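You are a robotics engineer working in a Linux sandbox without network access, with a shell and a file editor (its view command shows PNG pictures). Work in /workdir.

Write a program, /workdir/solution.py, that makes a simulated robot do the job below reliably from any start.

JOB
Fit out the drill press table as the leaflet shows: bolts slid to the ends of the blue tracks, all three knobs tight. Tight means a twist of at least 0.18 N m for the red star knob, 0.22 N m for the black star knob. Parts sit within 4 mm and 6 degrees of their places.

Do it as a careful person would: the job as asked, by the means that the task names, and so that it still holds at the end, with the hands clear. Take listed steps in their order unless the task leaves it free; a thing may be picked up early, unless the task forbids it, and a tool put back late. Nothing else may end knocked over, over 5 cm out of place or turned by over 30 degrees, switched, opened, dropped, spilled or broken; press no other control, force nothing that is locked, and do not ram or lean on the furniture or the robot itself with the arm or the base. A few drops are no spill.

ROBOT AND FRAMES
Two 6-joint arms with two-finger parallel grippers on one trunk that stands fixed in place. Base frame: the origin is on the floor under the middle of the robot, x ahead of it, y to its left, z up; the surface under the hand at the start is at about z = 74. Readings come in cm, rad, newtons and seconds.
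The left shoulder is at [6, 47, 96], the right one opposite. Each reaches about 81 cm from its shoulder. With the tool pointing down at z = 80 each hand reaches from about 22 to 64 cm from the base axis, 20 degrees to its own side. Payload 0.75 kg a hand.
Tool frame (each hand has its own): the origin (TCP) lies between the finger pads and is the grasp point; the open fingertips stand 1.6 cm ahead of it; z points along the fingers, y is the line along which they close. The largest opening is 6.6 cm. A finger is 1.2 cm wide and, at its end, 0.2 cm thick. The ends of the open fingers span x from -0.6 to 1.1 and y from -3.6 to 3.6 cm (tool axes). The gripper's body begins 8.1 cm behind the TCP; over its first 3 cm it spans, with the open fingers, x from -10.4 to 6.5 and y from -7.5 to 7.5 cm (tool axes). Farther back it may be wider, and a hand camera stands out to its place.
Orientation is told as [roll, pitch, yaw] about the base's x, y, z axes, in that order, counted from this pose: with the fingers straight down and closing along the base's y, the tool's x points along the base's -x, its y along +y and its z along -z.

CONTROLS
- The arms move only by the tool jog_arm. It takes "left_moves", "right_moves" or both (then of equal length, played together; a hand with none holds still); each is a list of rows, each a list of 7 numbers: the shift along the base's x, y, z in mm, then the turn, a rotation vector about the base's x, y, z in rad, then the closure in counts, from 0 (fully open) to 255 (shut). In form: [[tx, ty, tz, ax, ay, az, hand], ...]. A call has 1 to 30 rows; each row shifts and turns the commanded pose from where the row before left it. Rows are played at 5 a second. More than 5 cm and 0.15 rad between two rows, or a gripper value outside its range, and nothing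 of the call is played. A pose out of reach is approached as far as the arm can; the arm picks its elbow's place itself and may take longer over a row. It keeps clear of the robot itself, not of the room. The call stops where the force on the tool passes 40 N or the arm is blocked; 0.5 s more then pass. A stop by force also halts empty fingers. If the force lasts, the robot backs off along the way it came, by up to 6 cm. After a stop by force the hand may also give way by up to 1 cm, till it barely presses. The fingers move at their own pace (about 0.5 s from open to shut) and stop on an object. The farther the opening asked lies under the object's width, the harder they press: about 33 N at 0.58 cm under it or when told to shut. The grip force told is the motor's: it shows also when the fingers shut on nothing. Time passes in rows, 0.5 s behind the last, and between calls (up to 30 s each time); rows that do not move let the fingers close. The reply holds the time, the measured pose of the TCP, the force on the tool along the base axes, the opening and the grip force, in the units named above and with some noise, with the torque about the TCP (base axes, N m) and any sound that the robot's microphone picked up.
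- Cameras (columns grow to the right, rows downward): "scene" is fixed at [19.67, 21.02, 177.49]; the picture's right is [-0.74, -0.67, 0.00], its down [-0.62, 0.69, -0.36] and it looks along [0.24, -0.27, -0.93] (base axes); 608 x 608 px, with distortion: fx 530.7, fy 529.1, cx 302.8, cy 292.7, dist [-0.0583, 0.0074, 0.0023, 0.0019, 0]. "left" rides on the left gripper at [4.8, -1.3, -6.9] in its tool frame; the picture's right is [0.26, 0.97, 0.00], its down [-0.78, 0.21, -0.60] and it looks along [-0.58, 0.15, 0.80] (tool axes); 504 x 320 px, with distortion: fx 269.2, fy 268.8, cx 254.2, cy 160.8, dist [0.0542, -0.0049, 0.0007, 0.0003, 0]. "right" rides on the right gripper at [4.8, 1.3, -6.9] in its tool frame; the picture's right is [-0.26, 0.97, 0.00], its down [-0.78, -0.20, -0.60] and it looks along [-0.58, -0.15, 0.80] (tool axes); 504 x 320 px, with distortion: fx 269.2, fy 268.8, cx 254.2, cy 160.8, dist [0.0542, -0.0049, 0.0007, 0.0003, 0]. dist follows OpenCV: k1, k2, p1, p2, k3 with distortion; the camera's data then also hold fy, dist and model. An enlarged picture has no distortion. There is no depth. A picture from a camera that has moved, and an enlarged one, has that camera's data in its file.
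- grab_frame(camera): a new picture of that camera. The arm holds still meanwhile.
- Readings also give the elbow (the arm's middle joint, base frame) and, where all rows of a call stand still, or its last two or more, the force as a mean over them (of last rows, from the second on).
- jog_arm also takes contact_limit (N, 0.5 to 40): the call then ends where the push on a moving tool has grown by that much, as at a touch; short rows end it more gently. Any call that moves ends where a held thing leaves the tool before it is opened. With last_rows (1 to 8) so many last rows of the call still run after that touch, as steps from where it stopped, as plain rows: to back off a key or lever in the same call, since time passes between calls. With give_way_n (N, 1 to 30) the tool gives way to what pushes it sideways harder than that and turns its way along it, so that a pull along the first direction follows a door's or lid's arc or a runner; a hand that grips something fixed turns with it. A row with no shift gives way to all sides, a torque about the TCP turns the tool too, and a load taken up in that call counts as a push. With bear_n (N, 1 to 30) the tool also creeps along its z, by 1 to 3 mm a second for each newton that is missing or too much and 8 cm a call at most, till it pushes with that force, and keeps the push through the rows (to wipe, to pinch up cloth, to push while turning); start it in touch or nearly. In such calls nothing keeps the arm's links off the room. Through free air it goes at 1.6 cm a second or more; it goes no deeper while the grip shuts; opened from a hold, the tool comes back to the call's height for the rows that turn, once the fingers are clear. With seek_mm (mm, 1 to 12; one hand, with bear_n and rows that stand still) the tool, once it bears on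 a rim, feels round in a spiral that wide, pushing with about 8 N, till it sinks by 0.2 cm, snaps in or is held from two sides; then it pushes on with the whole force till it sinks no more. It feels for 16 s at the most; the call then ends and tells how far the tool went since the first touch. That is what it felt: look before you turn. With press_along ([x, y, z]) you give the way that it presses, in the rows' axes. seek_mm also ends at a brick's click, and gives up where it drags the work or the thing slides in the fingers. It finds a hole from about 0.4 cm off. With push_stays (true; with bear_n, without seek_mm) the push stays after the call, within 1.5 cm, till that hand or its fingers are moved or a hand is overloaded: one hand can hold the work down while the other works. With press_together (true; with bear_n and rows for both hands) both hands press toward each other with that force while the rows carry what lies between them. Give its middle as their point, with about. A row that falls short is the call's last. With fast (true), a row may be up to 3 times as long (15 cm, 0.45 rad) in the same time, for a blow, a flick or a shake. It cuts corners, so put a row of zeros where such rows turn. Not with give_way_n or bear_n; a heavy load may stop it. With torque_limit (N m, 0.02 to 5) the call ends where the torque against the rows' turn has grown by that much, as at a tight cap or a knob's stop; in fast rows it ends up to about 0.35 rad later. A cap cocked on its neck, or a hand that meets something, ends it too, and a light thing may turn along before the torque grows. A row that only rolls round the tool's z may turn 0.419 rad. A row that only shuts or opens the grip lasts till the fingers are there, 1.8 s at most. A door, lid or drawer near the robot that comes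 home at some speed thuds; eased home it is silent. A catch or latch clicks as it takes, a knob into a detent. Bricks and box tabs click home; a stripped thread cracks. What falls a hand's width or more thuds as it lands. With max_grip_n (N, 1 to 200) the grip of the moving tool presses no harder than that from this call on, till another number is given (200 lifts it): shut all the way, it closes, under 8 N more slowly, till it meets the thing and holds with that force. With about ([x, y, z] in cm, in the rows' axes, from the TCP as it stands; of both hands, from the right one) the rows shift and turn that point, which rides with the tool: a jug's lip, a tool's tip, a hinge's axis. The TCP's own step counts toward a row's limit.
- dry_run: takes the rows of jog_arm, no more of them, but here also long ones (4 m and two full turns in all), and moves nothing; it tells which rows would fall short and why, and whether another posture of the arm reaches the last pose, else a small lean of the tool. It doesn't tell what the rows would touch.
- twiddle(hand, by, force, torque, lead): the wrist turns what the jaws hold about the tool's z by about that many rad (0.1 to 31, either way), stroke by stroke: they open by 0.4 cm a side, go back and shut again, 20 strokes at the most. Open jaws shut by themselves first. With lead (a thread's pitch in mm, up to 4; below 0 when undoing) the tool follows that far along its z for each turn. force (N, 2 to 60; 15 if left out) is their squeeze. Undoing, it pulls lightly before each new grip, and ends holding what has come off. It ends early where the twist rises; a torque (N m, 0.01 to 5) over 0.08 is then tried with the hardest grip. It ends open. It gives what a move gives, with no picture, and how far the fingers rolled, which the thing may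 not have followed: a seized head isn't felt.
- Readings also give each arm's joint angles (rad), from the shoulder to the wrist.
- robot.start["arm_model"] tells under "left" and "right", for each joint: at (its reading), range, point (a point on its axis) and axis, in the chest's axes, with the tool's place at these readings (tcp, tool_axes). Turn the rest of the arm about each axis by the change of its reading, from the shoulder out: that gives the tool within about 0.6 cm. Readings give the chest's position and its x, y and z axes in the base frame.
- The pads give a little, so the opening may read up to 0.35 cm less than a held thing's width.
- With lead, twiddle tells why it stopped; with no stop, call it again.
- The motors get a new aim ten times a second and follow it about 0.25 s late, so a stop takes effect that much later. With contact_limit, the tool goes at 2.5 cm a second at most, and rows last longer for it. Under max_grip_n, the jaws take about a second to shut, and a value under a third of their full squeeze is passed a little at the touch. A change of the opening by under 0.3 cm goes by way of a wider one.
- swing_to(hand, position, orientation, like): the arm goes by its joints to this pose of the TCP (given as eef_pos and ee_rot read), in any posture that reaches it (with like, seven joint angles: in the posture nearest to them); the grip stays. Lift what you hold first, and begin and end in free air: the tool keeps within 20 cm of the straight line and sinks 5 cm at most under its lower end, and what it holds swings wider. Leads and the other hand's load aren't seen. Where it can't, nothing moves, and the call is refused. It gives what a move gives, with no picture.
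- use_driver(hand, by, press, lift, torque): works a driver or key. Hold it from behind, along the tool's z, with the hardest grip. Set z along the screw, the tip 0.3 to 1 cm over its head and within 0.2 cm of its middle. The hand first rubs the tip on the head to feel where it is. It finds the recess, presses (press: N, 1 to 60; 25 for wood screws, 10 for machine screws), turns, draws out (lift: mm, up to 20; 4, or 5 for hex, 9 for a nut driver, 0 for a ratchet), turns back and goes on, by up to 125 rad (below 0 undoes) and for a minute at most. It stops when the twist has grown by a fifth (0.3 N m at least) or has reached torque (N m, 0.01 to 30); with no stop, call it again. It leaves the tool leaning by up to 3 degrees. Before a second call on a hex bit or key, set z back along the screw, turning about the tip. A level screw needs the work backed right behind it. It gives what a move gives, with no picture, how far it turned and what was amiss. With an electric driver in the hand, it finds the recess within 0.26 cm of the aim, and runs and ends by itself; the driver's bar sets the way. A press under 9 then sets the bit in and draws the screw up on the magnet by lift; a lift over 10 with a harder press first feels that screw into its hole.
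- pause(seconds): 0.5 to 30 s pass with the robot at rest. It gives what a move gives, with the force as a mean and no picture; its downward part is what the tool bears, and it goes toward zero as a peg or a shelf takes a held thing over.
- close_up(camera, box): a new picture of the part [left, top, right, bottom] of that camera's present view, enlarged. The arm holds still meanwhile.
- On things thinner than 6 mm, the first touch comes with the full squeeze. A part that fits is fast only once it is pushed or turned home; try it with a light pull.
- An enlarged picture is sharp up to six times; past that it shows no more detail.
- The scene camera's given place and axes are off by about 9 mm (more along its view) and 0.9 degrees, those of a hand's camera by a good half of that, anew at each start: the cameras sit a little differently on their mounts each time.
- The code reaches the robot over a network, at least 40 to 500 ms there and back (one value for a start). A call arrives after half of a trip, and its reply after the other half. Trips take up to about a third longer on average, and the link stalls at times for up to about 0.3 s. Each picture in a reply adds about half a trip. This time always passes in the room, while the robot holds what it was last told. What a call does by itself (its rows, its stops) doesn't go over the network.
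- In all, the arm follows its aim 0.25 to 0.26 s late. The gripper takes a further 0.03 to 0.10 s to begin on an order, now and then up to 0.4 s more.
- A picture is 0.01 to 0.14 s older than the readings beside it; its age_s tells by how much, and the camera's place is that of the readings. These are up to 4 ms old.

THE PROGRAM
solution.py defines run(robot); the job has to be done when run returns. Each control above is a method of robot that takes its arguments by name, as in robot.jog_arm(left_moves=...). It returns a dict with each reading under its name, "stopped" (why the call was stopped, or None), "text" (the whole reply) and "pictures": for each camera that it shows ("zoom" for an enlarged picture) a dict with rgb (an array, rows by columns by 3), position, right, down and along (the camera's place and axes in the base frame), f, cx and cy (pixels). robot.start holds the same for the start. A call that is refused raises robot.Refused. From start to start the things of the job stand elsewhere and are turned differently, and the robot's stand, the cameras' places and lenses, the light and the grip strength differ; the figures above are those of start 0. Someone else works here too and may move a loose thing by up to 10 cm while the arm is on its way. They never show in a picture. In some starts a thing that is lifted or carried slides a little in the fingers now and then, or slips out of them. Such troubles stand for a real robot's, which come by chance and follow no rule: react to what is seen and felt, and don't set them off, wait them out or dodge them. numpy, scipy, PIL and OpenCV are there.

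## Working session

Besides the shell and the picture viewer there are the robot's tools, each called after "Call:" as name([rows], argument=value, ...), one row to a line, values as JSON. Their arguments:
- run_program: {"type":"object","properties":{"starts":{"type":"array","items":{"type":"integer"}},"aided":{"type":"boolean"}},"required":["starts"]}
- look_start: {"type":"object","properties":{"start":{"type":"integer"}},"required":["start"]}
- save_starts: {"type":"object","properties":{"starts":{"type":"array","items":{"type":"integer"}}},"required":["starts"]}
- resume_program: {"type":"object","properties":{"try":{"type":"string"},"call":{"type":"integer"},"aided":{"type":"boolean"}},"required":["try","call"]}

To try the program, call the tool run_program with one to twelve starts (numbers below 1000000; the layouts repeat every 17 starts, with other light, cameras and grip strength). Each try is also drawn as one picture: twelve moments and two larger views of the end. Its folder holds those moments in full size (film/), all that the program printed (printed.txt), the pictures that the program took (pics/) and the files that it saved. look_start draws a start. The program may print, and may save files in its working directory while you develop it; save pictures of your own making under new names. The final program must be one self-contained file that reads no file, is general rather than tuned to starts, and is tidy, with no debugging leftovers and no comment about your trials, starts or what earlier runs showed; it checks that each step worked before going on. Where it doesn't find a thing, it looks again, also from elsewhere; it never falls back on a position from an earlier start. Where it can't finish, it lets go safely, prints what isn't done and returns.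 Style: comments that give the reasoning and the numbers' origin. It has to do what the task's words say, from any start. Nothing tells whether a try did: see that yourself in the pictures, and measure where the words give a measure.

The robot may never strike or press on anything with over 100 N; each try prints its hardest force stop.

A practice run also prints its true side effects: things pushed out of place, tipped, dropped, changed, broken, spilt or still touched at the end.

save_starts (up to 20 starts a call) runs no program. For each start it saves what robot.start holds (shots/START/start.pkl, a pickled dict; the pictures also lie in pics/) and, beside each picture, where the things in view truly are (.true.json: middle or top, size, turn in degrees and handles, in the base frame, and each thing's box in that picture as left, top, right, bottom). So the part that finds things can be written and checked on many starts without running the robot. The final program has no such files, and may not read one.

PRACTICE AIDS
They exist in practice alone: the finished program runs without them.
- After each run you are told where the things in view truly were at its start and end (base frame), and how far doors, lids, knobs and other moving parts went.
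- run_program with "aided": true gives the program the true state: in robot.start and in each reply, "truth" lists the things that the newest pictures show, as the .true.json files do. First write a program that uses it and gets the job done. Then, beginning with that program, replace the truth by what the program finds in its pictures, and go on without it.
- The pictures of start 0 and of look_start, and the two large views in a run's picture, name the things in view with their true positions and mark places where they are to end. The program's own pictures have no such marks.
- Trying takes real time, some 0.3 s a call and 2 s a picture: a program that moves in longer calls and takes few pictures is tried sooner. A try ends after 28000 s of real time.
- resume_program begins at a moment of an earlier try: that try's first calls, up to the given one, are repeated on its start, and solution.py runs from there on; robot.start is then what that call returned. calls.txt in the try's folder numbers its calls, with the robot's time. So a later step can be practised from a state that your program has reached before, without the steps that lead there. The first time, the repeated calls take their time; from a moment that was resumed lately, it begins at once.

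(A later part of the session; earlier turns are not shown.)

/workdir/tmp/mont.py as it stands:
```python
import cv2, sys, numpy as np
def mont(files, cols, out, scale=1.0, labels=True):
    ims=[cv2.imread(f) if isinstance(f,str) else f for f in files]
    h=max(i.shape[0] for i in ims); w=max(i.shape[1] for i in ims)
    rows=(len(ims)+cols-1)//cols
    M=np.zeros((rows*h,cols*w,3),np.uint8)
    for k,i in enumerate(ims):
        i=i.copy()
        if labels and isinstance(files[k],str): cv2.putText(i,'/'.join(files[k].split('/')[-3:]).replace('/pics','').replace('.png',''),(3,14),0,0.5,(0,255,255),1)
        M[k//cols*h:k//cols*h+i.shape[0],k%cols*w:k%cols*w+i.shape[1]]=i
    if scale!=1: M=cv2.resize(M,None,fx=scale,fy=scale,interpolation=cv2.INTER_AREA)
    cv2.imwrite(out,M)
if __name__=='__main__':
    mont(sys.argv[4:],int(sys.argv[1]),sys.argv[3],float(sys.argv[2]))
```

```bash
cd /workdir && for r in 413; do echo "== $r"; grep -v 'confirm\|tighten' runs/024_start$r/trace.txt | awk -F'[][ ]' '{n=$2+0} n<420' | sed -n 3,75p | cut -c1-210; done
```

```text
== 413
[39 t68] survey  leaf True off [ -6   2  -3  -3 -20 -17] [ -5   0   3 -18  18  15] <inser -1.00, stop  -1.00, black 1.00, black 0.90, red k -1.00>
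[39 t68] route [-18.    1.5   0. ] ['red knob'] <>
[49 t88] grasp right red knob True gap 2.64 lean 0 miss [0.02 0.01 0.08] <red k 0.96, red k 0.76 0.79, red k 0.73>
[53 t95] watch miss [-0.01 -0.31  3.99] [-4.  2.  0.] hand [-0.    0.02 -0.02] F [2. 2. 5.] red knob bel [ 20.95 -15.36   5.02] y67 t4.2 <red k 0.67 0.72 0.85>
[56 t101] watch miss [0.03 0.11 0.7 ] [ 1. -0.  0.] hand [-0.01  0.02 -0.01] F [3. 1. 6.] red knob bel [ 20.64 -15.22   1.74] y65 t0.7 <red k 0.93>
[58 t104] watch miss [-0.04  0.07  0.04] [-0. -0. -0.] hand [-0.01  0.02 -0.02] F [ 4.  1. 13.] red knob bel [ 20.63 -15.29   1.08] y65 t0.3 <red k 0.88>
[64 t112] inspect False [  0.18 -41.68  -4.79] red knob bel [ 20.58 -15.22   1.04] y65 t0.1 <table -1.00, red k 0.91>
[64 t112] set_aside red knob bel [ 20.58 -15.22   1.04] y65 t0.1 <>
[64 t112] route [-18.    1.5   0. ] [] <>
[71 t124] !! Trying again: the table is not where it was. <table 0.86, table 0.24 0.34>
[71 t124] recover doubted ['table']
[80 t140] recognise table False <table 0.86, table 0.24 0.34, table 0.30 0.35, table 0.04 0.48>
[84 t150] relocate table bel [-0.   0.   1.2] y-0 t0.0 <inser 0.83, stop  1.00, black 1.00, black -1.00, red k 0.83>
[84 t150] route [-13.5  -1.5   0. ] [] <>
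[95 t174] grasp right table True gap 5.42 lean 10 miss [ 0.01 -0.    0.1 ] <table 0.84, table 0.82, table 0.82>
[105 t190] pull  leaf True off [ -8   3  -5  -3 -20 -15] [ -4  -1   7 -17  16  19] <table 0.89>
[105 t190] route [0. 0. 0.] [] <>
[114 t206] grasp right bolt True gap 0.61 lean 0 miss [0.18 0.07 0.07] <hardw 0.85, bolt 0.67 0.57, hardw 0.80, bolt 0.77 0.86, bolt 0.85>
[118 t213] watch miss [ 0.11 -0.79  3.87] [0. 0. 0.] hand [-0.2  -0.02 -0.07] F [1. 5. 4.] bolt bel [ -9.38 -11.8    8.24] y0 t0.3 <bolt 0.73 0.75, table 0.89>
[120 t217] watch miss [ 0.   -0.05  1.03] [-1.  0.  3.] hand [-0.2  -0.02 -0.06] F [2. 3. 5.] bolt bel [ -9.5  -11.02   5.41] y3 t0.7 <bolt 0.60 0.81, table 0.78 0.80>
[124 t223] watch miss [0.05 1.23 0.03] [-3. -2.  2.] hand [-0.16  0.   -0.17] F [ -9. -19.   3.] bolt bel [-9.53 -9.62  4.39] y2 t3.6 <bolt 0.59 0.86, table 0.80>
[126 t226] watch miss [ 0.08  1.47 -0.57] [-5. -2.  4.] hand [-0.2   0.    0.46] F [-14. -23.   2.] bolt bel [-9.55 -9.28  3.79] y5 t5.9 <bolt 0.59 0.90, table 0.46 0.76>
[130 t235] watch miss [ 0.16 -0.29  1.81] [-1.  0.  3.] hand [-0.19 -0.   -0.12] F [-2. -0.  5.] bolt bel [ -9.33 -11.22   6.18] y3 t1.3 <bolt 0.70 0.94, table 0.80>
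[134 t241] watch miss [-0.    1.64  0.  ] [-1. -0.  1.] hand [-0.18  0.   -0.15] F [ -8. -20.   2.] bolt bel [-9.5  -9.32  4.38] y1 t0.8 <bolt 0.82, table 0.78>
[136 t244] watch miss [-0.04  3.23 -0.06] [-1. -0.  1.] hand [-0.18  0.   -0.15] F [ -9. -23.   1.] bolt bel [-9.54 -7.74  4.31] y1 t0.7 <bolt 0.86, table 0.78 0.79>
[144 t253] inspect False [ -0.03 -13.95  -0.  ] bolt bel [-9.52 -7.76  4.28] y4 t1.1 <table 0.93, table 0.88, bolt 0.98>
[144 t253] push_home before 13.95
[157 t284] grasp left bolt True gap 0.65 lean 1 miss [ 0.02 -0.09  0.04] <table 0.85, bolt 0.94, table 0.77 0.77, bolt 1.00, bolt 0.97>
[165 t297] inspect True [ 0.04 -0.    0.01] bolt bel [-9.47  6.22  4.29] y2 t0.5 <table 0.80, table 0.78, bolt 0.83>
[165 t297] push_home bolt short 0.00 <>
[178 t326] grasp right bolt True gap 0.63 lean 0 miss [-0.03 -0.03  0.1 ] <hardw 0.92, bolt 0.45 0.40, hardw 0.94, bolt 0.86, bolt 0.94>
[182 t333] watch miss [ 0.08 -0.63  3.93] [-1.  0.  0.] hand [ 0.05 -0.02 -0.09] F [2. 2. 6.] bolt bel [  9.58 -11.6    8.31] y0 t0.6 <bolt 0.84, table 0.67 0.67>
[184 t337] watch miss [-0.03 -0.11  1.23] [ 0.  0. -0.] hand [ 0.06 -0.01 -0.13] F [-0. -0.  5.] bolt bel [  9.48 -11.11   5.6 ] y-0 t0.1 <bolt 0.92, table 0.84>
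[188 t343] watch miss [-0.17  1.68  0.2 ] [-1. -2.  0.] hand [ 0.04  0.01 -0.3 ] F [ -9. -12.   5.] bolt bel [ 9.25 -9.27  4.57] y1 t2.0 <bolt 0.54 0.77, table 0.80>
[190 t346] watch miss [-0.24  2.19  0.19] [-2. -2. -1.] hand [ 0.03  0.02 -0.34] F [-12. -12.   4.] bolt bel [ 9.17 -8.73  4.56] y-1 t2.6 <bolt 0.74 0.73, table 0.36 0.83>
[194 t355] watch miss [-0.01 -0.26  1.13] [-1.  1.  0.] hand [-0.03  0.02 -0.27] F [-1. -1.  5.] bolt bel [  9.51 -11.21   5.5 ] y0 t1.2 <bolt 0.54 0.66 0.65, table 0.86>
[199 t367] watch miss [-0.1  -0.2   1.16] [-0.  0. -0.] hand [-0.05  0.02 -0.25] F [-0.  0.  6.] bolt bel [  9.41 -11.19   5.53] y-0 t0.3 <bolt 0.67 0.66 0.70, table 0.84>
[204 t378] watch miss [0.09 0.11 1.17] [ 0. -0. -0.] hand [-0.06  0.02 -0.24] F [-1. -0.  5.] bolt bel [  9.59 -10.89   5.55] y-0 t0.2 <bolt 0.62 0.59 0.67 0.63, table 0.85>
[208 t387] watch miss [0.07 0.18 0.28] [-6. -1. -2.] hand [-0.87 -0.22  0.82] F [1. 2. 7.] bolt bel [  9.54 -10.53   4.64] y-2 t6.0 <bolt 0.59 0.59 0.61 0.57 0.75, table 0.86>
[210 t393] !! Trying again: the bolt does not go into its track. <>
[210 t393] recover doubted []
[215 t399] watch miss [-0.04 -0.63  3.42] [-0. -1.  0.] hand [-0.92 -0.27  1.56] F [1. 4. 6.] bolt bel [  9.42 -11.61   7.8 ] y0 t1.0 <bolt 0.59 0.78, table 0.75 0.75>
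[217 t403] watch miss [-0.   -0.13  1.1 ] [-1.  0. -0.] hand [-0.95 -0.28  1.61] F [-0.  2.  5.] bolt bel [  9.52 -11.1    5.47] y-0 t0.7 <bolt 0.64 0.58 0.71 0.69, table 0.80>
[221 t410] watch miss [-0.29  1.99 -0.32] [ 1.  0. -0.] hand [-0.95 -0.28  1.59] F [ -7. -11.   3.] bolt bel [ 9.23 -9.04  4.06] y-0 t0.8 <bolt 0.62 0.72 0.68 0.65, table 0.71 0.71>
[223 t414] watch miss [-0.22  3.52 -0.01] [ 4.  2. -0.] hand [-0.71 -0.29  1.32] F [ -6. -11.   2.] bolt bel [ 9.38 -7.66  4.36] y-0 t4.5 <bolt 0.53 0.62 0.70, table 0.73 0.74>
[231 t425] inspect False [  0.01 -15.09   0.11] bolt bel [ 9.51 -8.77  4.38] y3 t1.8 <table 0.85, table 0.79, bolt 0.60 0.93>
[231 t425] push_home before 15.09
[241 t444] grasp right bolt True gap 0.63 lean 1 miss [0.   0.07 0.06] <table 0.86, bolt 1.00, table 0.66 0.66, bolt 0.89, bolt 0.64>
[250 t460] inspect False [-0.05  0.61  0.  ] bolt bel [9.52 6.81 4.28] y-14 t1.7 <table 0.85, table 0.82, bolt 0.44 0.76>
[250 t460] push_home bolt short -0.61 <>
[250 t460] !! Trying again: the bolt does not sit in its place. <>
[250 t460] recover doubted []
[261 t479] grasp right bolt True gap 0.62 lean 2 miss [-0.1   0.06  0.06] <table 0.94, bolt 0.52 0.65, table 0.85, bolt 0.60 0.77, bolt 0.69>
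[265 t485] watch miss [-0.07 -0.76  4.  ] [-0.  0.  1.] hand [ 0.12  0.06 -0.05] F [2. 2. 6.] bolt bel [  9.45 -11.73   8.37] y1 t0.5 <bolt 0.46 0.50 0.47 0.39 0.52, table 0.74 0.74>
[268 t493] watch miss [ 0.15 -0.13  2.03] [ 1. -1.  1.] hand [ 0.06  0.03 -0.94] F [-2. -3.  5.] bolt bel [  9.61 -11.16   6.41] y1 t1.0 <bolt 0.36 0.69 0.61, table 0.96>
[272 t500] watch miss [-0.2   0.79  0.04] [-1. -0. -1.] hand [ 0.05  0.02 -0.9 ] F [-11. -12.   5.] bolt bel [  9.3  -10.18   4.41] y-1 t0.6 <bolt 0.74 0.74, table 0.36 0.94>
[276 t509] watch miss [-0.19  0.07  1.09] [-0. -0.  0.] hand [ 0.   -0.02 -0.67] F [-5. -8.  5.] bolt bel [  9.3  -10.92   5.47] y0 t0.5 <bolt 0.57 0.69 0.80, table 0.98>
[280 t516] watch miss [-0.03  0.64 -0.04] [-3. -2. -0.] hand [ 0.06 -0.07 -0.64] F [-12. -13.   4.] bolt bel [  9.39 -10.23   4.33] y-0 t3.1 <bolt 0.64 0.66 0.76, table 0.34 0.98>
[284 t526] watch miss [ 0.27 -0.41  1.01] [-0. -0.  1.] hand [ 0.05 -0.08 -0.63] F [-3. -5.  4.] bolt bel [  9.76 -11.39   5.38] y1 t0.5 <bolt 0.67 0.75 0.73, table 0.95>
[288 t533] watch miss [-0.18  0.59 -0.08] [-0.  0. -1.] hand [ 0.05 -0.07 -0.64] F [-12. -13.   7.] bolt bel [  9.33 -10.39   4.3 ] y-1 t0.4 <bolt 0.71 0.76 0.68, table 0.32 0.98>
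[292 t542] watch miss [-0.06  0.13  1.24] [-0. -0.  1.] hand [ 0.07 -0.07 -0.65] F [ -6. -10.   5.] bolt bel [  9.44 -10.86   5.62] y1 t0.1 <bolt 0.64 0.70 0.68 0.67, table 0.96>
[296 t549] watch miss [ 0.11  0.61 -0.07] [-2. -2. -3.] hand [ 0.07 -0.15 -0.65] F [-12. -12.   4.] bolt bel [  9.52 -10.29   4.31] y-3 t2.8 <bolt 0.57 0.64 0.65 0.65 0.76, table 0.26 0.96>
[300 t560] watch miss [-0.07 -0.1   1.17] [-0.  0. -0.] hand [ 0.07 -0.16 -0.64] F [-6. -8.  5.] bolt bel [  9.44 -11.09   5.54] y-0 t0.3 <bolt 0.71 0.73 0.71, table 0.95>
[304 t567] watch miss [ 0.03  0.59 -0.1 ] [-1. -1. -1.] hand [ 0.08 -0.16 -0.67] F [-13. -14.   8.] bolt bel [  9.51 -10.37   4.28] y-1 t1.0 <bolt 0.71 0.72 0.76, table 0.23 0.96>
[305 t570] !! Trying again: the bolt does not go into its track. <>
[305 t570] recover doubted []
[310 t578] watch miss [ 0.05 -0.13  4.04] [-0.  0.  0.] hand [ 0.1  -0.16 -0.68] F [-0.  1.  6.] bolt bel [12.26 -6.72  9.14] y0 t0.2 <bolt 0.70 0.71 0.74, table 0.93>
[313 t585] watch miss [ 0.13 -0.07  0.56] [ 0. -0. -0.] hand [ 0.09 -0.16 -0.68] F [1. 0. 5.] bolt bel [12.33 -6.68  5.66] y-0 t0.2 <bolt 0.70 0.76 0.71, table 0.82>
[315 t589] watch miss [-0.04  0.11 -0.01] [0. 0. 0.] hand [ 0.07 -0.15 -0.67] F [1. 2. 9.] bolt bel [12.16 -6.49  5.09] y0 t0.1 <bolt 0.74 0.79, table 0.82>
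[322 t598] inspect False [  2.35 -12.79   0.82] bolt bel [11.85 -6.55  5.1 ] y19 t0.0 <table 0.87, table 0.90, bolt 0.81>
[322 t598] set_aside bolt bel [11.85 -6.55  5.1 ] y19 t0.0 <>
[332 t617] grasp right bolt True gap 0.66 lean 0 miss [0.01 0.03 0.  ] <table 0.86, bolt 0.64 0.91, table 0.81, bolt 0.91, bolt 0.90>
[336 t623] watch miss [-0.1  -0.71  4.07] [-0.  0.  0.] hand [ 0.   -0.02 -0.03] F [2. 1. 6.] bolt bel [  9.4  -11.69   8.45] y0 t0.3 <bolt 0.81, table 0.80>
```

```bash
cd /workdir && for d in runs/024_*; do echo -n "${d#*start}: "; grep -B1 'inspect.*knob' $d/trace.txt | grep tighten | awk '{printf "%s ", $7}'; echo -n " regrips $(grep -c '] regrip' $d/trace.txt) "; grep -o 'sound.*\|heard.*' $d/trace.txt | sort | uniq -c | tr '\n' ' ' | cut -c1-150; echo; done; for r in 410 411 421; do echo "== $r"; grep -v 'confirm\|tighten' runs/024_start$r/trace.txt | grep -B5 -A5 '!!' | cut -c1-230; done
```

```text
408: 0.39 0.51 0.47 0.42  regrips 21 
409: 0.46 0.54 0.38  regrips 21 
410: 0.61 0.49 0.46  regrips 21 
411: 0.43 0.41 0.43  regrips 21 
412: 0.53 0.39 0.42  regrips 21 
413: 0.57 0.41 0.40  regrips 21 
414: 0.57 0.41 0.38  regrips 21 
415: 0.64 0.48 0.46  regrips 21 
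416: 0.41 0.41 0.42  regrips 21 
418: 0.42 0.37 0.49  regrips 21 
421: 0.44 0.50 0.39  regrips 21 
424: 0.39 0.56 0.46  regrips 21 
== 410
[258 t493] push_home fence short 0.02 <>
[267 t510] grasp left washer True gap 2.16 lean 36 miss [ 0.1  -0.1   0.12] <hardw 0.93, washe 0.97, hardw 0.88, washe 0.97, washe 0.96>
[272 t522] watch miss [-0.4   0.6   4.03] [-17. -12.   1.] hand [-0.11  0.07  1.23] F [-10.   5.   2.] washer bel [ 9.    6.85 10.16] y59 t20.6 <washe 0.49 0.48 0.57 0.51 0.66, table 0.60 0.58, fence 0.78, bolt 1.00>
[275 t531] watch miss [0.04 0.06 2.11] [8. 4. 0.] hand [-0.51  0.05  1.12] F [-10.   2.   6.] washer bel [9.48 6.33 8.2 ] y60 t8.8 <washe 0.41 0.36 0.69, table -1.00, fence 0.76 0.75, bolt 0.97>
[277 t536] watch miss [ 0.38 -0.16  0.71] [6. 2. 0.] hand [-0.44 -0.03  0.73] F [ 2. -2.  5.] washer bel [9.81 6.13 6.78] y58 t6.4 <washe 0.57 0.60 0.58 0.58 0.57, table -1.00, fence 0.69 0.70, bolt 0.92>
[279 t540] !! Trying again: the washer is not to be made out in the hand. <washe 0.29 0.54 0.48 0.45 -1.00>
[279 t540] recover doubted []
[292 t568] recognise washer False <washe 0.26 0.28, table 0.85, fence 0.74 0.74, bolt -1.00, washe 0.52 0.56>
[304 t595] recognise washer False <washe 0.26 0.25, table 0.86, fence 0.78 0.78, bolt -1.00, washe 0.15 0.62>
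[312 t610] recognise washer False <washe 0.29 0.21, table 0.87, fence 0.74 0.74, bolt -1.00, washe 0.22 0.49>
[339 t650] relocate washer bel [9.95 5.32 6.12] y-75 t0.2 <hardw 1.00, stop  0.95, black -1.00, black 0.86, red k -1.00>
[348 t674] grasp left washer False gap 3.86 lean 0 miss [ 0.    0.03 -0.07] <fence 0.87, washe 0.73 0.61, table 0.84, fence 1.00, washe 0.36 0.42>
[353 t679] !! Trying again: the washer is not where it was. <table 0.86, fence 0.39 0.86, washe 0.24 0.24>
[353 t679] recover doubted ['washer']
[363 t697] recognise washer False <fence 0.91, washe 0.22 0.25, table 0.84, fence 0.75 0.75, washe 0.18 0.26>
[375 t723] recognise washer False <fence 0.92, washe 0.30 0.32, table 0.87, fence 0.72 0.72, washe 0.22 0.11>
[383 t739] recognise washer False <washe 0.25 0.23, table 0.87, fence 0.80, bolt -1.00, washe 0.18 0.14>
[392 t750] relocate washer bel [12.34  6.79  6.13] y-88 t0.3 <hardw 0.91, stop  1.00, black 1.00, black 1.00, red k -1.00>
== 411
[292 t591] watch miss [0.07 0.03 0.57] [-0.  1.  0.] hand [ 0.04 -0.01 -0.05] F [2. 2. 4.] washer bel [12.17 -6.53  3.09] y90 t0.6 <washe 0.99, table 0.64 0.65>
[298 t600] inspect False [ 21.78 -12.74  -3.62] washer bel [12.2  -6.57  2.52] y92 t0.0 <table 0.78 0.78, table 0.72, washe 0.98>
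[298 t600] set_aside washer bel [12.2  -6.57  2.52] y92 t0.0 <>
[311 t633] grasp left washer True gap 2.14 lean 0 miss [-0.1   0.39 -0.06] <table 0.98, washe 0.98, table 0.96, washe 0.79, washe 0.95>
   #314 jog_arm stopped in row 5 (left hand): the held thing left the tool; the commanded pose is now the measured one
[314 t638] !! Trying again: the washer is not where it was. <>
[314 t638] recover doubted ['washer']
[343 t682] relocate washer bel [ 5.8  -6.36  2.52] y52 t0.0 <hardw 1.00, stop  -1.00, black -1.00, black -1.00, red k -1.00>
[352 t702] grasp left washer True gap 2.13 lean 0 miss [ 0.06  0.13 -0.01] <table 0.85, washe 1.00, table 0.80, washe 0.83, washe 0.82>
[356 t711] watch miss [-0.18  0.23  4.97] [-1. -0. -0.] hand [0.13 0.01 0.05] F [-17.  13.  -1.] washer bel [-9.69  6.4  11.11] y135 t0.5 <washe 0.93, table 0.93, fence 0.91, bolt -1.00>
[359 t717] watch miss [-0.03 -0.12  1.69] [-0. -0.  0.] hand [0.13 0.01 0.04] F [ 0. -0.  5.] washer bel [-9.51  6.11  7.81] y135 t0.3 <washe 0.98, table 0.95, fence 0.84, bolt 1.00>
--
[564 t1222] watch miss [0.27 0.01 0.85] [-0. -1. -0.] hand [-0.03 -0.02 -0.27] F [ 2.  5. 27.] black knob bel [11.95 -6.62  4.35] y-180 t0.9 <black 0.16 0.18 0.28 0.17 0.38, table 0.69 0.71>
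[567 t1231] watch miss [-0.04  0.05  0.84] [-0.  0.  0.] hand [-0.03 -0.02 -0.27] F [ 2.  2. 21.] black knob bel [12.24 -6.65  4.34] y-180 t0.2 <black 0.14 0.14 0.25 0.16 0.35, table 0.73 0.72>
[569 t1238] watch miss [0.42 0.1  0.78] [-0. -1. -0.] hand [-0.03 -0.02 -0.27] F [ 3.  7. 27.] black knob bel [11.79 -6.7   4.28] y-180 t0.9 <black 0.17 0.22 0.31 0.20 0.32, table 0.67 0.69>
[571 t1244] watch miss [ 0.02 -0.14  0.77] [-0.  0.  0.] hand [-0.03 -0.02 -0.27] F [ 1.  0. 21.] black knob bel [12.18 -6.46  4.27] y-180 t0.0 <black 0.17 0.15 0.30 0.20 0.47, table 0.69 0.69>
[573 t1250] watch miss [ 0.42 -0.12  0.74] [ 0. -1.  0.] hand [-0.03 -0.02 -0.27] F [ 2.  5. 28.] black knob bel [11.8  -6.48  4.24] y-180 t1.0 <black 0.17 0.22 0.31 0.20 0.41, table 0.66 0.67>
[573 t1250] !! Trying again: the black knob does not go into its place. <>
[573 t1250] recover doubted []
[578 t1262] watch miss [-0.79 -0.16  3.4 ] [-4. 32.  2.] hand [-0.15  0.03  0.57] F [1. 3. 5.] black knob bel [12.4  -6.53  6.73] y176 t32.8 <black 0.18 0.19 0.31 0.52 0.62, table 0.74 0.75>
[581 t1271] watch miss [-0.07  0.21  0.58] [-0. -0. -0.] hand [-0.12  0.05  0.55] F [-1. -3.  5.] black knob bel [12.27 -6.81  4.08] y-180 t0.2 <black 0.51 0.52 0.56 0.55 0.57, table 0.83>
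[583 t1277] watch miss [ 0.06 -0.01 -0.05] [-0. -1. -0.] hand [-0.12  0.06  0.52] F [1. 1. 6.] black knob bel [12.16 -6.6   3.45] y-180 t0.6 <black 0.51 0.50 0.55 0.58 0.55, table 0.73 0.74>
[590 t1289] inspect False [ 21.97 -12.93  -3.66] black knob bel [12.64 -6.57  3.5 ] y-175 t0.0 <table 0.88, table 0.85, black 0.80>
== 421
[10 t23] calibrate True [ 0.42 -0.48  0.27] <finge 0.98, finge 1.00>
[15 t30] calibrate False [-0.41  0.7  -0.82] <finge 0.84, finge 0.30>
[20 t37] calibrate False [-0.37  0.69 -0.8 ] <finge 0.86, finge 0.30>
[25 t44] calibrate False [-0.34  0.69 -0.79] <finge 0.86, finge 0.31>
[25 t44] !! Trying again: the right camera does not show its fingers. <>
[25 t44] recover doubted []
[32 t54] calibrate True [ 0.41 -0.47  0.2 ] <finge 0.98, finge 1.00>
[37 t62] calibrate True [-0.2   0.38 -0.  ] <finge 1.00, finge 1.00>
[60 t111] survey  leaf True off [-1 10 -5 47 38  6] [  6   0   0  16 -32  95] <inser -1.00, stop  -1.00, black -1.00, black -1.00, red k -1.00>
[60 t111] route [ -9. -18.   0.] ['black knob', 'red knob'] <>
--
[474 t1032] regrip short -0.12 [0.15 0.1  0.02] off [0.08 0.   0.01] black knob bel [-9.47  6.51  7.33] y59 t1.1 <table 1.00, fence 0.89, bolt -1.00, black 0.88>
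[484 t1061] regrip short -0.11 [ 0.12  0.09 -0.09] off [-0.02  0.    0.01] black knob bel [-9.49  6.53  7.22] y119 t1.1 <table 1.00, fence 0.90, bolt -1.00, black 0.84>
[494 t1090] regrip short -0.12 [ 0.18  0.16 -0.17] off [-0.08  0.   -0.04] black knob bel [-9.42  6.6   7.14] y-179 t1.4 <table 0.91, fence 0.88, bolt -1.00, black 0.81>
   #495 jog_arm stopped in row 27 (right hand): the torque grew by the amount asked; the commanded pose is now the measured one
[518 t1133] inspect True [ 0.11 -0.03 -0.07] black knob bel [-9.52  6.22  7.2 ] y-30 t0.4 <bolt -1.00, table 0.98, fence 1.00, bolt -1.00, black 0.84>
[525 t1149] !! Trying again: the black knob is not where it was. <black 0.78, black -1.00 0.09>
[525 t1149] recover doubted ['black knob']
[534 t1171] recognise black knob False <black 0.78, black -1.00 0.09, black -1.00 -1.00, black -1.00 -1.00>
[541 t1176] relocate black knob bel [-27.95  -9.22   1.05] y-78 t0.0 <table 0.93, hardw 0.98, stop  -1.00, red k 0.91>
[551 t1206] grasp right black knob True gap 3.57 lean 25 miss [ 0.05 -0.09  0.08] <black 0.80, black 0.79, black 0.73>
[555 t1215] watch miss [-0.03  0.19  4.  ] [-0. -0. -0.] hand [-0.11 -0.01 -0.03] F [ 0. -1.  5.] black knob bel [12.07 -1.05  7.5 ] y30 t0.4 <black 0.65 0.67 0.65 0.68, table 0.92>
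```

View /workdir/runs/024_start413/film.png

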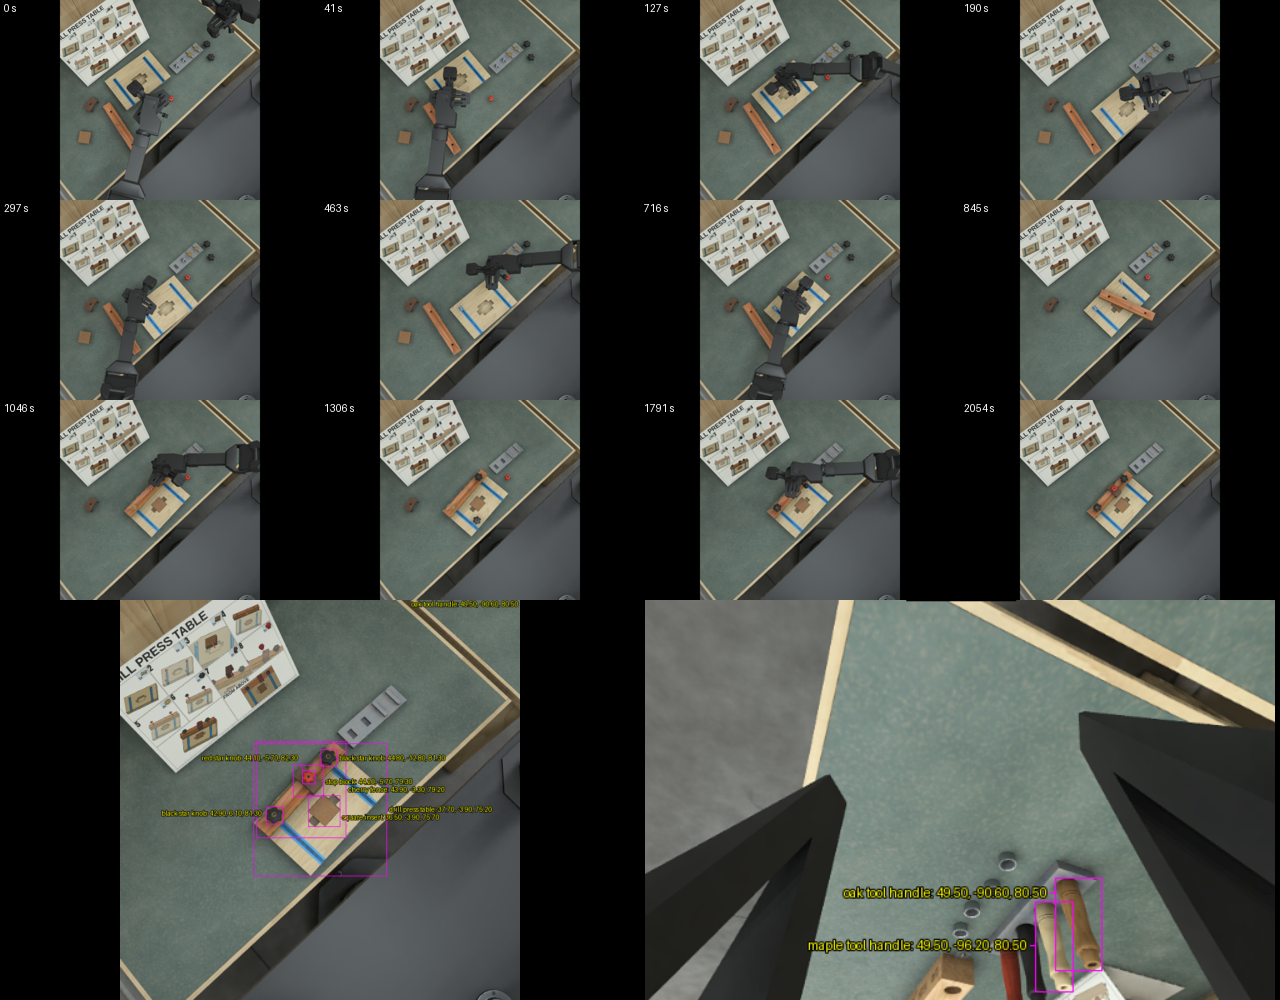

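```bash
cd /workdir/runs/024_start413 && ls o02[0-6]*.jpg | tr '\n' ' '; f() { ls o0$1_*.jpg | tail -1; }; python3 ../../tmp/mont.py 3 0.8 /workdir/tmp/m.png $(f 184) $(f 190) $(f 194) $(f 208) $(f 217) $(f 223) $(f 231) $(f 241) $(f 250)
```

```text
o0204_1.jpg o0208_2.jpg o0215_3.jpg o0217_4.jpg o0221_5.jpg o0223_6.jpg o0230_7.jpg o0231_8.jpg o0235_9.jpg o0237_0.jpg o0241_1.jpg o0249_2.jpg o0250_3.jpg o0256_4.jpg o0258_5.jpg o0261_6.jpg o0265_7.jpg o0268_8.jpg 
```

View /workdir/tmp/m.png

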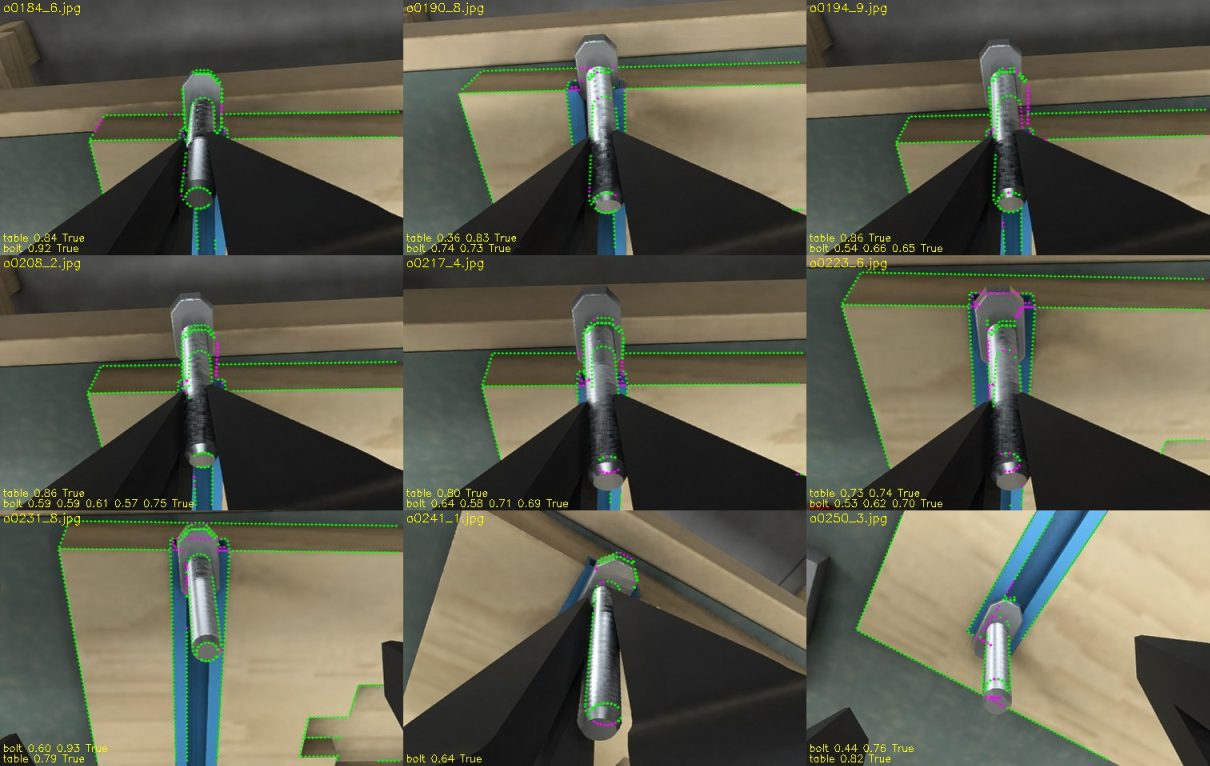

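```bash
cd /workdir && sed -n '1,60p;92,176p' src/e_belief.py; cat src/d_edges.py
```

```text
# ---------------------------------------------------------------- belief

class Belief:
    """A Kalman filter over the corrections to all poses and calibrations."""

    def __init__(self):
        self.x, self.P = np.zeros(0), np.zeros((0, 0))

    def add(self, spread):
        slots = len(self.x) + np.arange(len(spread))
        self.x, self.P = np.pad(self.x, (0, len(slots))), np.pad(self.P, (0, len(slots)))
        self.reset(slots, spread)
        return slots

    def reset(self, slots, spread):
        self.x[slots] = self.P[slots] = self.P[:, slots] = 0
        self.P[slots, slots] = np.square(spread)

    def fade(self, slots, kept, noise):
        self.x[slots] *= kept
        self.P[slots] *= kept
        self.P[:, slots] *= kept
        self.P[np.ix_(slots, slots)] += noise

    def derivative(self, function, x, slots):
        """How a pose steps, in its own axes, with each correction."""
        back, result = inv(function(x)), np.zeros((6, len(x)))
        for i in set(slots):
            T = back @ function(x + 1e-4 * (np.arange(len(x)) == i))
            result[:, i] = np.r_[T[:3, 3], T[2, 1], T[0, 2], T[1, 0]] / 1e-4
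        return result

    def updated(self, x, H, misses, weights):
        """The belief after measurements that were linearised at x."""
        A = H.T @ (H * weights[:, None])
        P = np.linalg.solve(np.eye(len(x)) + self.P @ A, self.P)
        return self.x + P @ (H.T @ (weights * misses) + A @ (x - self.x)), (P + P.T) / 2


class Frame:
    """Something with an uncertain pose, in the room or riding on a parent."""

    def __init__(self, belief, base=np.eye(4), spread=np.zeros(6), parent=None):
        self.belief, self.own = belief, belief.add(np.zeros(6))
        self.put(base, spread, parent)

    def put(self, base, spread, parent=None):
        self.base, self.parent = base, parent
        self.belief.reset(self.own, spread)

    def loosen(self, spread, frame=None):
        """Allow for a slip, given along and about its own axes or those of a pose."""
        T = np.eye(4) if frame is None else inv(self.pose()) @ frame
        R = T[:3, :3]
        root = np.block([[R, np.cross(T[:3, 3], R.T).T], [0 * R, R]]) * spread
        self.belief.fade(self.own, 1.0, root @ root.T)

    def slots(self):
        return np.r_[self.own, self.parent.slots()] if self.parent else self.own

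    def supports(self):
        """What it rides on, down to the thing on the bench or the arm."""
        below = self.parent.supports() if isinstance(self.parent, Thing) else []
        return [self.parent, *below] if self.parent else []


class Leaflet(Thing):
    def resting(self, slack):
        """Its size and lean are only roughly known, so it must not gauge the camera."""
        return slack * np.array([1, 1, 0.5, 0.02, 0.02, 0.05])


def sight(picture, thing, T):
    """Take in that a search found the thing at T, to about 6 mm across the line of sight."""
    belief, camera = thing.belief, picture.camera
    D = belief.derivative(lambda x: inv(camera.pose(x)) @ thing.pose(x), belief.x,
                          np.r_[thing.slots(), camera.slots()])
    miss = step_of(inv(thing.pose()) @ T)
    ray = unit(apply(inv(thing.pose()), camera.pose()[:3, 3]))
    across = np.eye(3) - np.outer(ray, ray)
    belief.x, belief.P = belief.updated(
        belief.x, np.r_[across @ D[:3], D[5:]],
        np.r_[across @ miss[:3], wrap(miss[5], thing.shape.period)],
        1 / np.array([0.6, 0.6, 0.6, 0.8 / thing.shape.radius]) ** 2)


def align(picture, thing, others):
    """Fit a thing to a picture; the belief is left as it is.

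    Returns the share of the expected edge points that were found, or None if
    too little of the thing is in view to tell, and the belief after the fit.
    """
    belief, camera = thing.belief, picture.camera
    slots = np.r_[thing.slots(), camera.slots()]
    things = [thing] + [t for t in others if t is not thing]

    def in_camera(x):
        return inv(camera.pose(x)) @ thing.pose(x)

    def by_edges(x, P):
        for attempt in range(4):
            T = in_camera(x)
            edges = Edges(picture, thing.shape, T, staged(things, camera, x))
            if len(edges.points) < 10:
                return None, x, P
            D, slopes = belief.derivative(in_camera, x, slots), edges.slopes(T)
            covariance = D @ P @ D.T
            doubt = np.sqrt(((slopes @ covariance) * slopes).sum(1).max())
            edges.scan(int(np.clip(3 * doubt, 6 if attempt == 1 else 3, 60)))
            expected = edges.vote(slopes, covariance) if doubt > 1.5 else np.zeros(len(slopes))
            width = (2.0 + 0.05 * edges.reach, 3.0, 1.5, 1.5)[attempt]
            offsets, found = edges.pick(expected, width)
            # An edge is located to 0.25 px and modelled to 0.12 mm. Its points share
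            # these errors, so a whole edge counts as no more than four points.
            sigma = np.hypot(0.25, 0.012 * picture.f[0] / edges.depth)
            count = np.bincount(edges.lines, found)[edges.lines]
            weights = found * np.minimum(1, 4 / (count + 1e-6)) / sigma ** 2
            misses, off = offsets, offsets - expected
            for scale in (width, width / 2, 0, 0):
                robust = 1 / (1 + (off / np.maximum(scale, 2 * sigma)) ** 2)
                x, P = belief.updated(x, slopes @ D, misses, weights * robust)
                misses = off = offsets - edges.moved(in_camera(x))
            if attempt and abs(offsets - misses).max() < 1:
                break
        # Long edges count less in the share, so that a part slid along them is noticed.
        found &= abs(misses) < 0.5 + 2.5 * sigma
        share = np.average(found, weights=np.bincount(edges.lines)[edges.lines] ** -0.5)
        if edges.telling.sum() > 7:
            # Where there is only wood, its grain passes for up to half of these points.
            share = min(share, max(0.01, 3 * found[edges.telling].mean() - 1.15))
        return share, x, P

    x, P = belief.x, belief.P
    D = belief.derivative(in_camera, x, slots)
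    covariance = D @ P @ D.T + 1e-12 * np.eye(6)
    doubt = np.sqrt(np.diag(covariance) @ np.repeat([0.5, 0.5 * thing.shape.radius ** 2], 3))
    near = 0.05 + 0.025 * thing.shape.radius
    if doubt < 2 * near:
        return by_edges(x, P)
    # Edges are easily mistaken for each other from far off. So the colours lead the way too.
    patch = Patch(picture, thing.shape, in_camera(x),
                  staged([t for t in things if t is thing or t.name != "fingers"], camera))
    jump = P @ D.T @ np.linalg.solve(covariance, likeliest(patch.likeness, covariance, 400))
    led = by_edges(x + jump, P * (near / doubt) ** 2)
    return led if (led[0] or 0) > 0.8 else max(led, by_edges(x, P), key=lambda fit: fit[0] or 0)
# ---------------------------------------------------------------- pictures

def colour_of(rgb):
    logs = np.log(np.maximum(rgb, 0) + 6)  # the 6 tames the grain in the blacks
    return np.stack([logs.mean(-1), logs[..., 0] - logs[..., 1],
                     logs[..., 2] - logs[..., 1]], -1)


class Picture:
    """A picture with its lens. The camera's axes are right, down and along."""

    def __init__(self, data, camera):
        self.camera, self.rgb = camera, np.asarray(data["rgb"], np.float32)
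        self.size = np.array(self.rgb.shape[1::-1])
        self.f = np.array([data["f"], data.get("fy", data["f"])])
        self.centre = np.array([data["cx"], data["cy"]])
        self.dist = data.get("dist", [0] * 5)
        self.read = pose(squared([data[k] for k in ("right", "down", "along")]),
                         data["position"])
        self.covered = np.zeros((1, 1), bool)  # a coarse mask of what stands before the lens

    def project(self, points):
        """Pixels of points in the camera's axes; far outside where not in view."""
        z = np.maximum(points[..., 2], 0.5)
        x, y = (np.clip(points[..., i] / z, -1.6, 1.6) for i in (0, 1))
        k1, k2, p1, p2 = self.dist[:4]
        r = x * x + y * y
        gain = 1 + k1 * r + k2 * r * r
        pixels = self.centre + self.f * np.stack(
            [x * gain + 2 * p1 * x * y + p2 * (r + 2 * x * x),
             y * gain + 2 * p2 * x * y + p1 * (r + 2 * y * y)], -1)
        return np.where(points[..., 2:] > 0.5, pixels, -1e4)

    def shows(self, pixels, border=0):
        return ((pixels >= border) & (pixels <= self.size - 1 - border)).all(-1)

    def cover(self, things):
        """Mark the pixels that these things hide, and a margin for their models' errors."""
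        pixels = (np.indices((63, 40)).T.reshape(-1, 2) + 0.5) * self.size / (63, 40)
        rays = np.c_[(pixels - self.centre) / self.f, np.ones(len(pixels))]
        rays[:, :2] -= (self.project(rays) - pixels) / self.f  # undoes the distortion
        depth = render(staged(things, self.camera), rays)[0].reshape(40, 63)
        self.covered = ndimage.binary_dilation(depth < FAR, iterations=2)

    def clear(self, pixels):
        cells = np.clip(pixels / self.size, 0, 0.999)[..., ::-1] * self.covered.shape
        return self.shows(pixels) & ~self.covered[tuple(np.moveaxis(cells.astype(int), -1, 0))]

    def sample(self, pixels):
        pixels = pixels.astype(np.float32)
        return cv2.remap(self.rgb, pixels[..., 0], pixels[..., 1], cv2.INTER_CUBIC,
                         borderMode=cv2.BORDER_REPLICATE)


def staged(things, camera, x=None):
    """A scene for a camera: each known thing's shape, its pose in the camera and its up."""
    back = inv(camera.pose(x))
    return [(t.shape, back @ t.pose(x), t.pose(x)[2, :3]) for t in things if t.known]


def render(scene, rays):
    """Depth and expected colour along rays."""
    depth, colour = np.full(len(rays), FAR), np.tile(PALETTE[0], (len(rays), 1))
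    for shape, T, up in scene:
        d, paint, normal = shape.cast(inv(T)[:3, 3], rays @ T[:3, :3])
        hit = d < depth
        depth[hit], colour[hit] = d[hit], PALETTE[paint[hit]]
        colour[hit, 0] += SHADE[paint[hit]] * (np.maximum(normal[hit] @ up, 0) - 1)
    return depth, colour


def likeliest(score, covariance, count):
    """The step that scores best for its likelihood, by draws that close in on it."""
    draws, best = np.random.default_rng(0), np.zeros(6)
    root = np.linalg.cholesky(covariance + 1e-12 * np.eye(6))
    for size in (1.0, 0.5, 0.25, 0.12):
        tried = np.r_[[best], best + size * draws.normal(size=(count, 6))]
        best = tried[(score(tried @ root.T, size) - 0.003 * (tried ** 2).sum(1)).argmax()]
    return root @ best


class Patch:
    """The colours that a shape and its surroundings should show, at points strewn over it."""

    WEIGHT = np.array([1, 2.5, 2.5])  # hue counts for more: shadows leave it alone

    def __init__(self, picture, shape, T, scene):
        self.picture, self.T = picture, T
        border = np.array([1, 1, 0]) * (0.5 + 0.1 * shape.radius)
        seen = apply(T, np.random.default_rng(0).uniform(
            shape.low - border, shape.high + border, (500, 3)))
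        rays = seen / np.maximum(seen[:, 2:], 0.5)
        depth = shape.cast(inv(T)[:3, 3], rays @ T[:3, :3])[0][:, None]
        self.points = apply(inv(T), np.where(depth < FAR, rays * depth, seen))
        self.colours = render(scene, rays)[1][:, :3] * self.WEIGHT

    def likeness(self, steps, size=None):
        """How the picture correlates with them after each step; less if little is in view."""
        moved = self.points @ Rotation.from_rotvec(steps[:, 3:]).as_matrix().transpose(0, 2, 1)
        pixels = self.picture.project(apply(self.T, moved + steps[:, None, :3]))
        clear = self.picture.clear(pixels)[..., None]
        a, b = ((c - (c * clear).sum(1, keepdims=True) / (clear.sum(1, keepdims=True) + 1e-6))
                * clear for c in (colour_of(self.picture.sample(pixels)) * self.WEIGHT,
                                  self.colours))
        return ((a * b).sum((1, 2)) / np.sqrt((a * a).sum((1, 2)) * (b * b).sum((1, 2)) + 1e-6)
                * np.minimum(1, clear.mean((1, 2)) / 0.4))


class Edges:
    """Points on those edges of a shape that should show, and where they do show."""

    SPACING = 5  # pixels between points; each is averaged over as many
    FLANK = 2.5  # pixels from an edge at which its two colours are read

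    def __init__(self, picture, shape, T, scene):
        self.picture = picture
        outlines = [(s, line) for s in shape.solids if s.sharp for line in s.edges(inv(T)[:3, 3])]
        points, along, lines = self.strew(outlines, T)
        seen = apply(T, points)
        pixels = picture.project(seen)
        along = unit(picture.project(apply(T, points + 0.01 * along)) - pixels)
        across = np.c_[-along[:, 1], along[:, 0]]
        rays = np.concatenate([seen / seen[:, 2:] + np.c_[across * s / picture.f, 0 * lines]
                               for s in (-self.FLANK, -0.5, 0.5, self.FLANK)])
        depth, colour = render(scene, rays)
        gap = depth.reshape(4, -1)[1:3] - seen[:, 2]
        far_a, a, b, far_b = colour.reshape(4, -1, 4)
        # Kept: not hidden, with a contrast, and with no other edge close beside it.
        keep = ((gap.min(0) > -0.3) & (gap.min(0) < 0.3) & (abs(b - a).max(1) > 0.17)
                & (abs(far_a - a).max(1) < 0.2) & (abs(far_b - b).max(1) < 0.2))
        self.points, self.lines, self.pixels = points[keep], lines[keep], pixels[keep]
        self.across, self.depth = across[keep], seen[keep, 2]
        self.contrast = (b - a)[keep, :3]
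        self.stray = np.hypot(a[keep, 3], b[keep, 3])
        self.telling = np.array([s.telling for s, _ in outlines])[self.lines]

    def strew(self, outlines, T):
        picture, found = self.picture, [np.zeros((0, 7))]
        for number, (_, line) in enumerate(outlines):
            if len(line) == 2:  # in pieces, since one end may lie far out of view
                line = np.linspace(*line, 25)
            pixels = picture.project(apply(T, line))
            inside = picture.shows(pixels, -150)
            run = np.r_[0, np.cumsum(norm(np.diff(pixels, axis=0)) * inside[1:] * inside[:-1])]
            count = int(run[-1] / self.SPACING + 0.5)
            if count:
                at = (np.arange(count) + 0.5) * run[-1] / count
                i = np.searchsorted(run, at) - 1
                piece = line[i + 1] - line[i]
                found.append(np.c_[line[i] + piece * ((at - run[i]) / np.diff(run)[i])[:, None],
                                   unit(piece), np.full(count, number)])
        found = np.concatenate(found)
        found = found[picture.shows(picture.project(apply(T, found[:, :3])), 5)]
        return found[:, :3], found[:, 3:6], found[:, 6].astype(int)

    def slopes(self, T):
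        """Pixels across each edge for a small step of the shape, in its own axes."""
        seen = apply(T, self.points)
        g = self.across * self.picture.f / seen[:, 2:]
        g = np.c_[g, -(g * seen[:, :2]).sum(1) / seen[:, 2]] @ T[:3, :3]
        return np.c_[g, np.cross(self.points, g)]

    def moved(self, T):
        """Pixels by which each point has moved across its edge with the shape at T."""
        return ((self.picture.project(apply(T, self.points)) - self.pixels) * self.across).sum(1)

    def scan(self, reach):
        """Score the steps in colour within reach pixels of each point, by half pixels."""
        flank = int(2 * self.FLANK)
        s = np.arange(-2 * reach - flank, 2 * reach + flank + 1) / 2
        line = self.pixels[:, None] + self.across[:, None] * s[:, None]
        along = self.across[:, None, ::-1] * (1, -1)
        rgb = sum(self.picture.sample(line + k * along) for k in range(-2, 3)) / 5
        steep = ndimage.convolve1d(norm(np.gradient(rgb, axis=1)), [0.25, 0.5, 0.25], axis=1)
        before, here, after = (steep[:, flank + k:len(s) - flank + k] for k in (-1, 0, 1))
        a, b = rgb[:, :-2 * flank], rgb[:, 2 * flank:]
        found, wanted = colour_of(b) - colour_of(a), self.contrast[:, None]
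        # Shade gathers in slots and at a thing's foot. It deepens a step and washes out its hue.
        deeper = np.maximum(0, (found[..., 0] - wanted[..., 0]) * np.sign(wanted[..., 0]))
        hue = (0.05 + 0.25 * abs(wanted[..., 1:]).max(-1) + self.stray[:, None] ** 3 / 2
               + 0.1 * deeper)
        spread = np.stack([self.stray[:, None] + 0.25 * abs(wanted[..., 0]) + 0.6 * deeper,
                           hue, hue], -1)
        agrees = np.where(self.stray[:, None] < 1,  # at a mirror, any step will do
                          (found * Patch.WEIGHT * unit(wanted * Patch.WEIGHT)).sum(-1),
                          norm(found * Patch.WEIGHT))
        crisp = here / (norm(b - a) + 10)  # a shadow's border is soft, an edge is not
        self.score = (np.exp(-0.5 * (((found - wanted) / spread) ** 2).sum(-1))
                      * np.clip(agrees / 0.3, 0, 1) * np.clip(crisp / 0.1, 0, 1) ** 2
                      * (here >= before) * (here > after) * (here > 1.5))
        self.offsets = s[flank:-flank] + 0.25 * (before - after) / np.minimum(
            before - 2 * here + after, -1e-6)
        self.reach = reach

    def vote(self, slopes, covariance):
        """The offsets of the likely pose that most points agree on."""
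        def votes(steps, size):
            slack = max(3.0, 0.6 * size * self.reach)
            score = ndimage.gaussian_filter1d(ndimage.maximum_filter1d(
                self.score ** 0.5, int(slack), axis=1), slack / 3, axis=1)
            at = np.rint(2 * (steps @ slopes.T + self.reach)).astype(int)
            return (score[np.arange(len(slopes)), np.clip(at, 0, 4 * self.reach)]
                    * (abs(at - 2 * self.reach) <= 2 * self.reach)).mean(1)
        return slopes @ likeliest(votes, covariance, 600)

    def pick(self, expected, width):
        """The best step near the expected offsets, and whether there is one."""
        grid = np.arange(-2 * self.reach, 2 * self.reach + 1) / 2
        score = self.score * np.exp(-0.5 * ((grid - expected[:, None]) / width) ** 2)
        return self.offsets[np.arange(len(score)), score.argmax(1)], score.max(1) > 0.08
```

```bash
cd /workdir; diff -rq src tmp/src_024; cat tmp/redo.py | cut -c1-220; ls runs/024_start413/*watch* | sed -n 10,32p | xargs -n1 basename | tr '\n' ' '; sed -n '/^PAINTS\|^PALETTE\|^PAINT /,+22p' src/b_solid.py src/a_base.py | head -50
```

```text
"""Re-run recorded steps with the present code: redo.py run glob [slip]"""
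import sys,os,glob,re; os.environ['NOSNAP']='1'; sys.path[:0]=['/workdir','/workdir/tmp']
import solution as S, numpy as np, time
from replay import Replay, End
out='/workdir/tmp/w'; os.chdir(out)
def load(f):
    run=f.split('/')[-2]; n=int(os.path.basename(f)[1:5]); R=Replay(run,n)
    L=R.log; S.Dev.t0=time.time(); D=S.Dev(R); job,name,a,k=S.unsnap(f,D)
    for l in L[:n+1]:
        if l[2].get('truth'): S.Dev.truth=l[2]['truth']
    for arm in job.arms: arm.robot=D
    S.Dev.seen=[]
    return job,name,a,k
if __name__=='__main__':
    for f in glob.glob('o*.jpg'): os.remove(f)
    for pat in sys.argv[1:]:
        for f in sorted(glob.glob('/workdir/runs/'+pat)):
            job,name,a,k=load(f)
            if name=='watch' and os.environ.get('SLIP'): a=(a[0],a[1],float(os.environ['SLIP']),*a[3:])
            try: getattr(job,name)(*a,**k)
            except (S.Failed,End) as e: print(f[-30:],repr(e),S.Dev.seen)
s0135_watch.pkl s0181_watch.pkl s0183_watch.pkl s0187_watch.pkl s0189_watch.pkl s0193_watch.pkl s0198_watch.pkl s0203_watch.pkl s0207_watch.pkl s0214_watch.pkl s0216_watch.pkl s0220_watch.pkl s0222_watch.pkl s0264_watch.pkl s0267_watch.pkl s0271_watch.pkl s0275_watch.pkl s0279_watch.pkl s0283_watch.pkl s0287_watch.pkl s0291_watch.pkl s0295_watch.pkl s0299_watch.pkl PAINT = {name: i for i, name in enumerate(COLOURS)}
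PALETTE = np.array(list(COLOURS.values()))
# Side faces are darker than tops by this much; the rounded knobs show no such edge.
SHADE = np.array([0 if name in ("black", "red", "mirror") else 0.5 for name in COLOURS])
FAR = 1e6  # the depth of a ray that hits nothing


class Prism:
    """A convex solid between two level polygons, corners counterclockwise.

    A cut is taken away from the shape's other solids and paints what it bares.
    A solid that is not sharp hides things, but its edges are not looked for.
    A telling one must be found, as it alone shows which way round its shape is.
    """

    def __init__(self, outline, z0, z1, colour, top=None, cut=False, sharp=True, telling=False):
        self.paint, self.cut, self.sharp, self.telling = PAINT[colour], cut, sharp, telling
        low = np.c_[outline, np.full(len(outline), z0)]
        high = np.c_[outline if top is None else top, np.full(len(outline), z1)]
        sides = unit(np.cross(np.roll(low, -1, 0) - low, high - low))
        self.normals = np.r_[sides, [UP, -UP]]
        self.offsets = np.r_[(sides * low).sum(1), z1, -z0]
        self.corners = np.r_[low, high]
```

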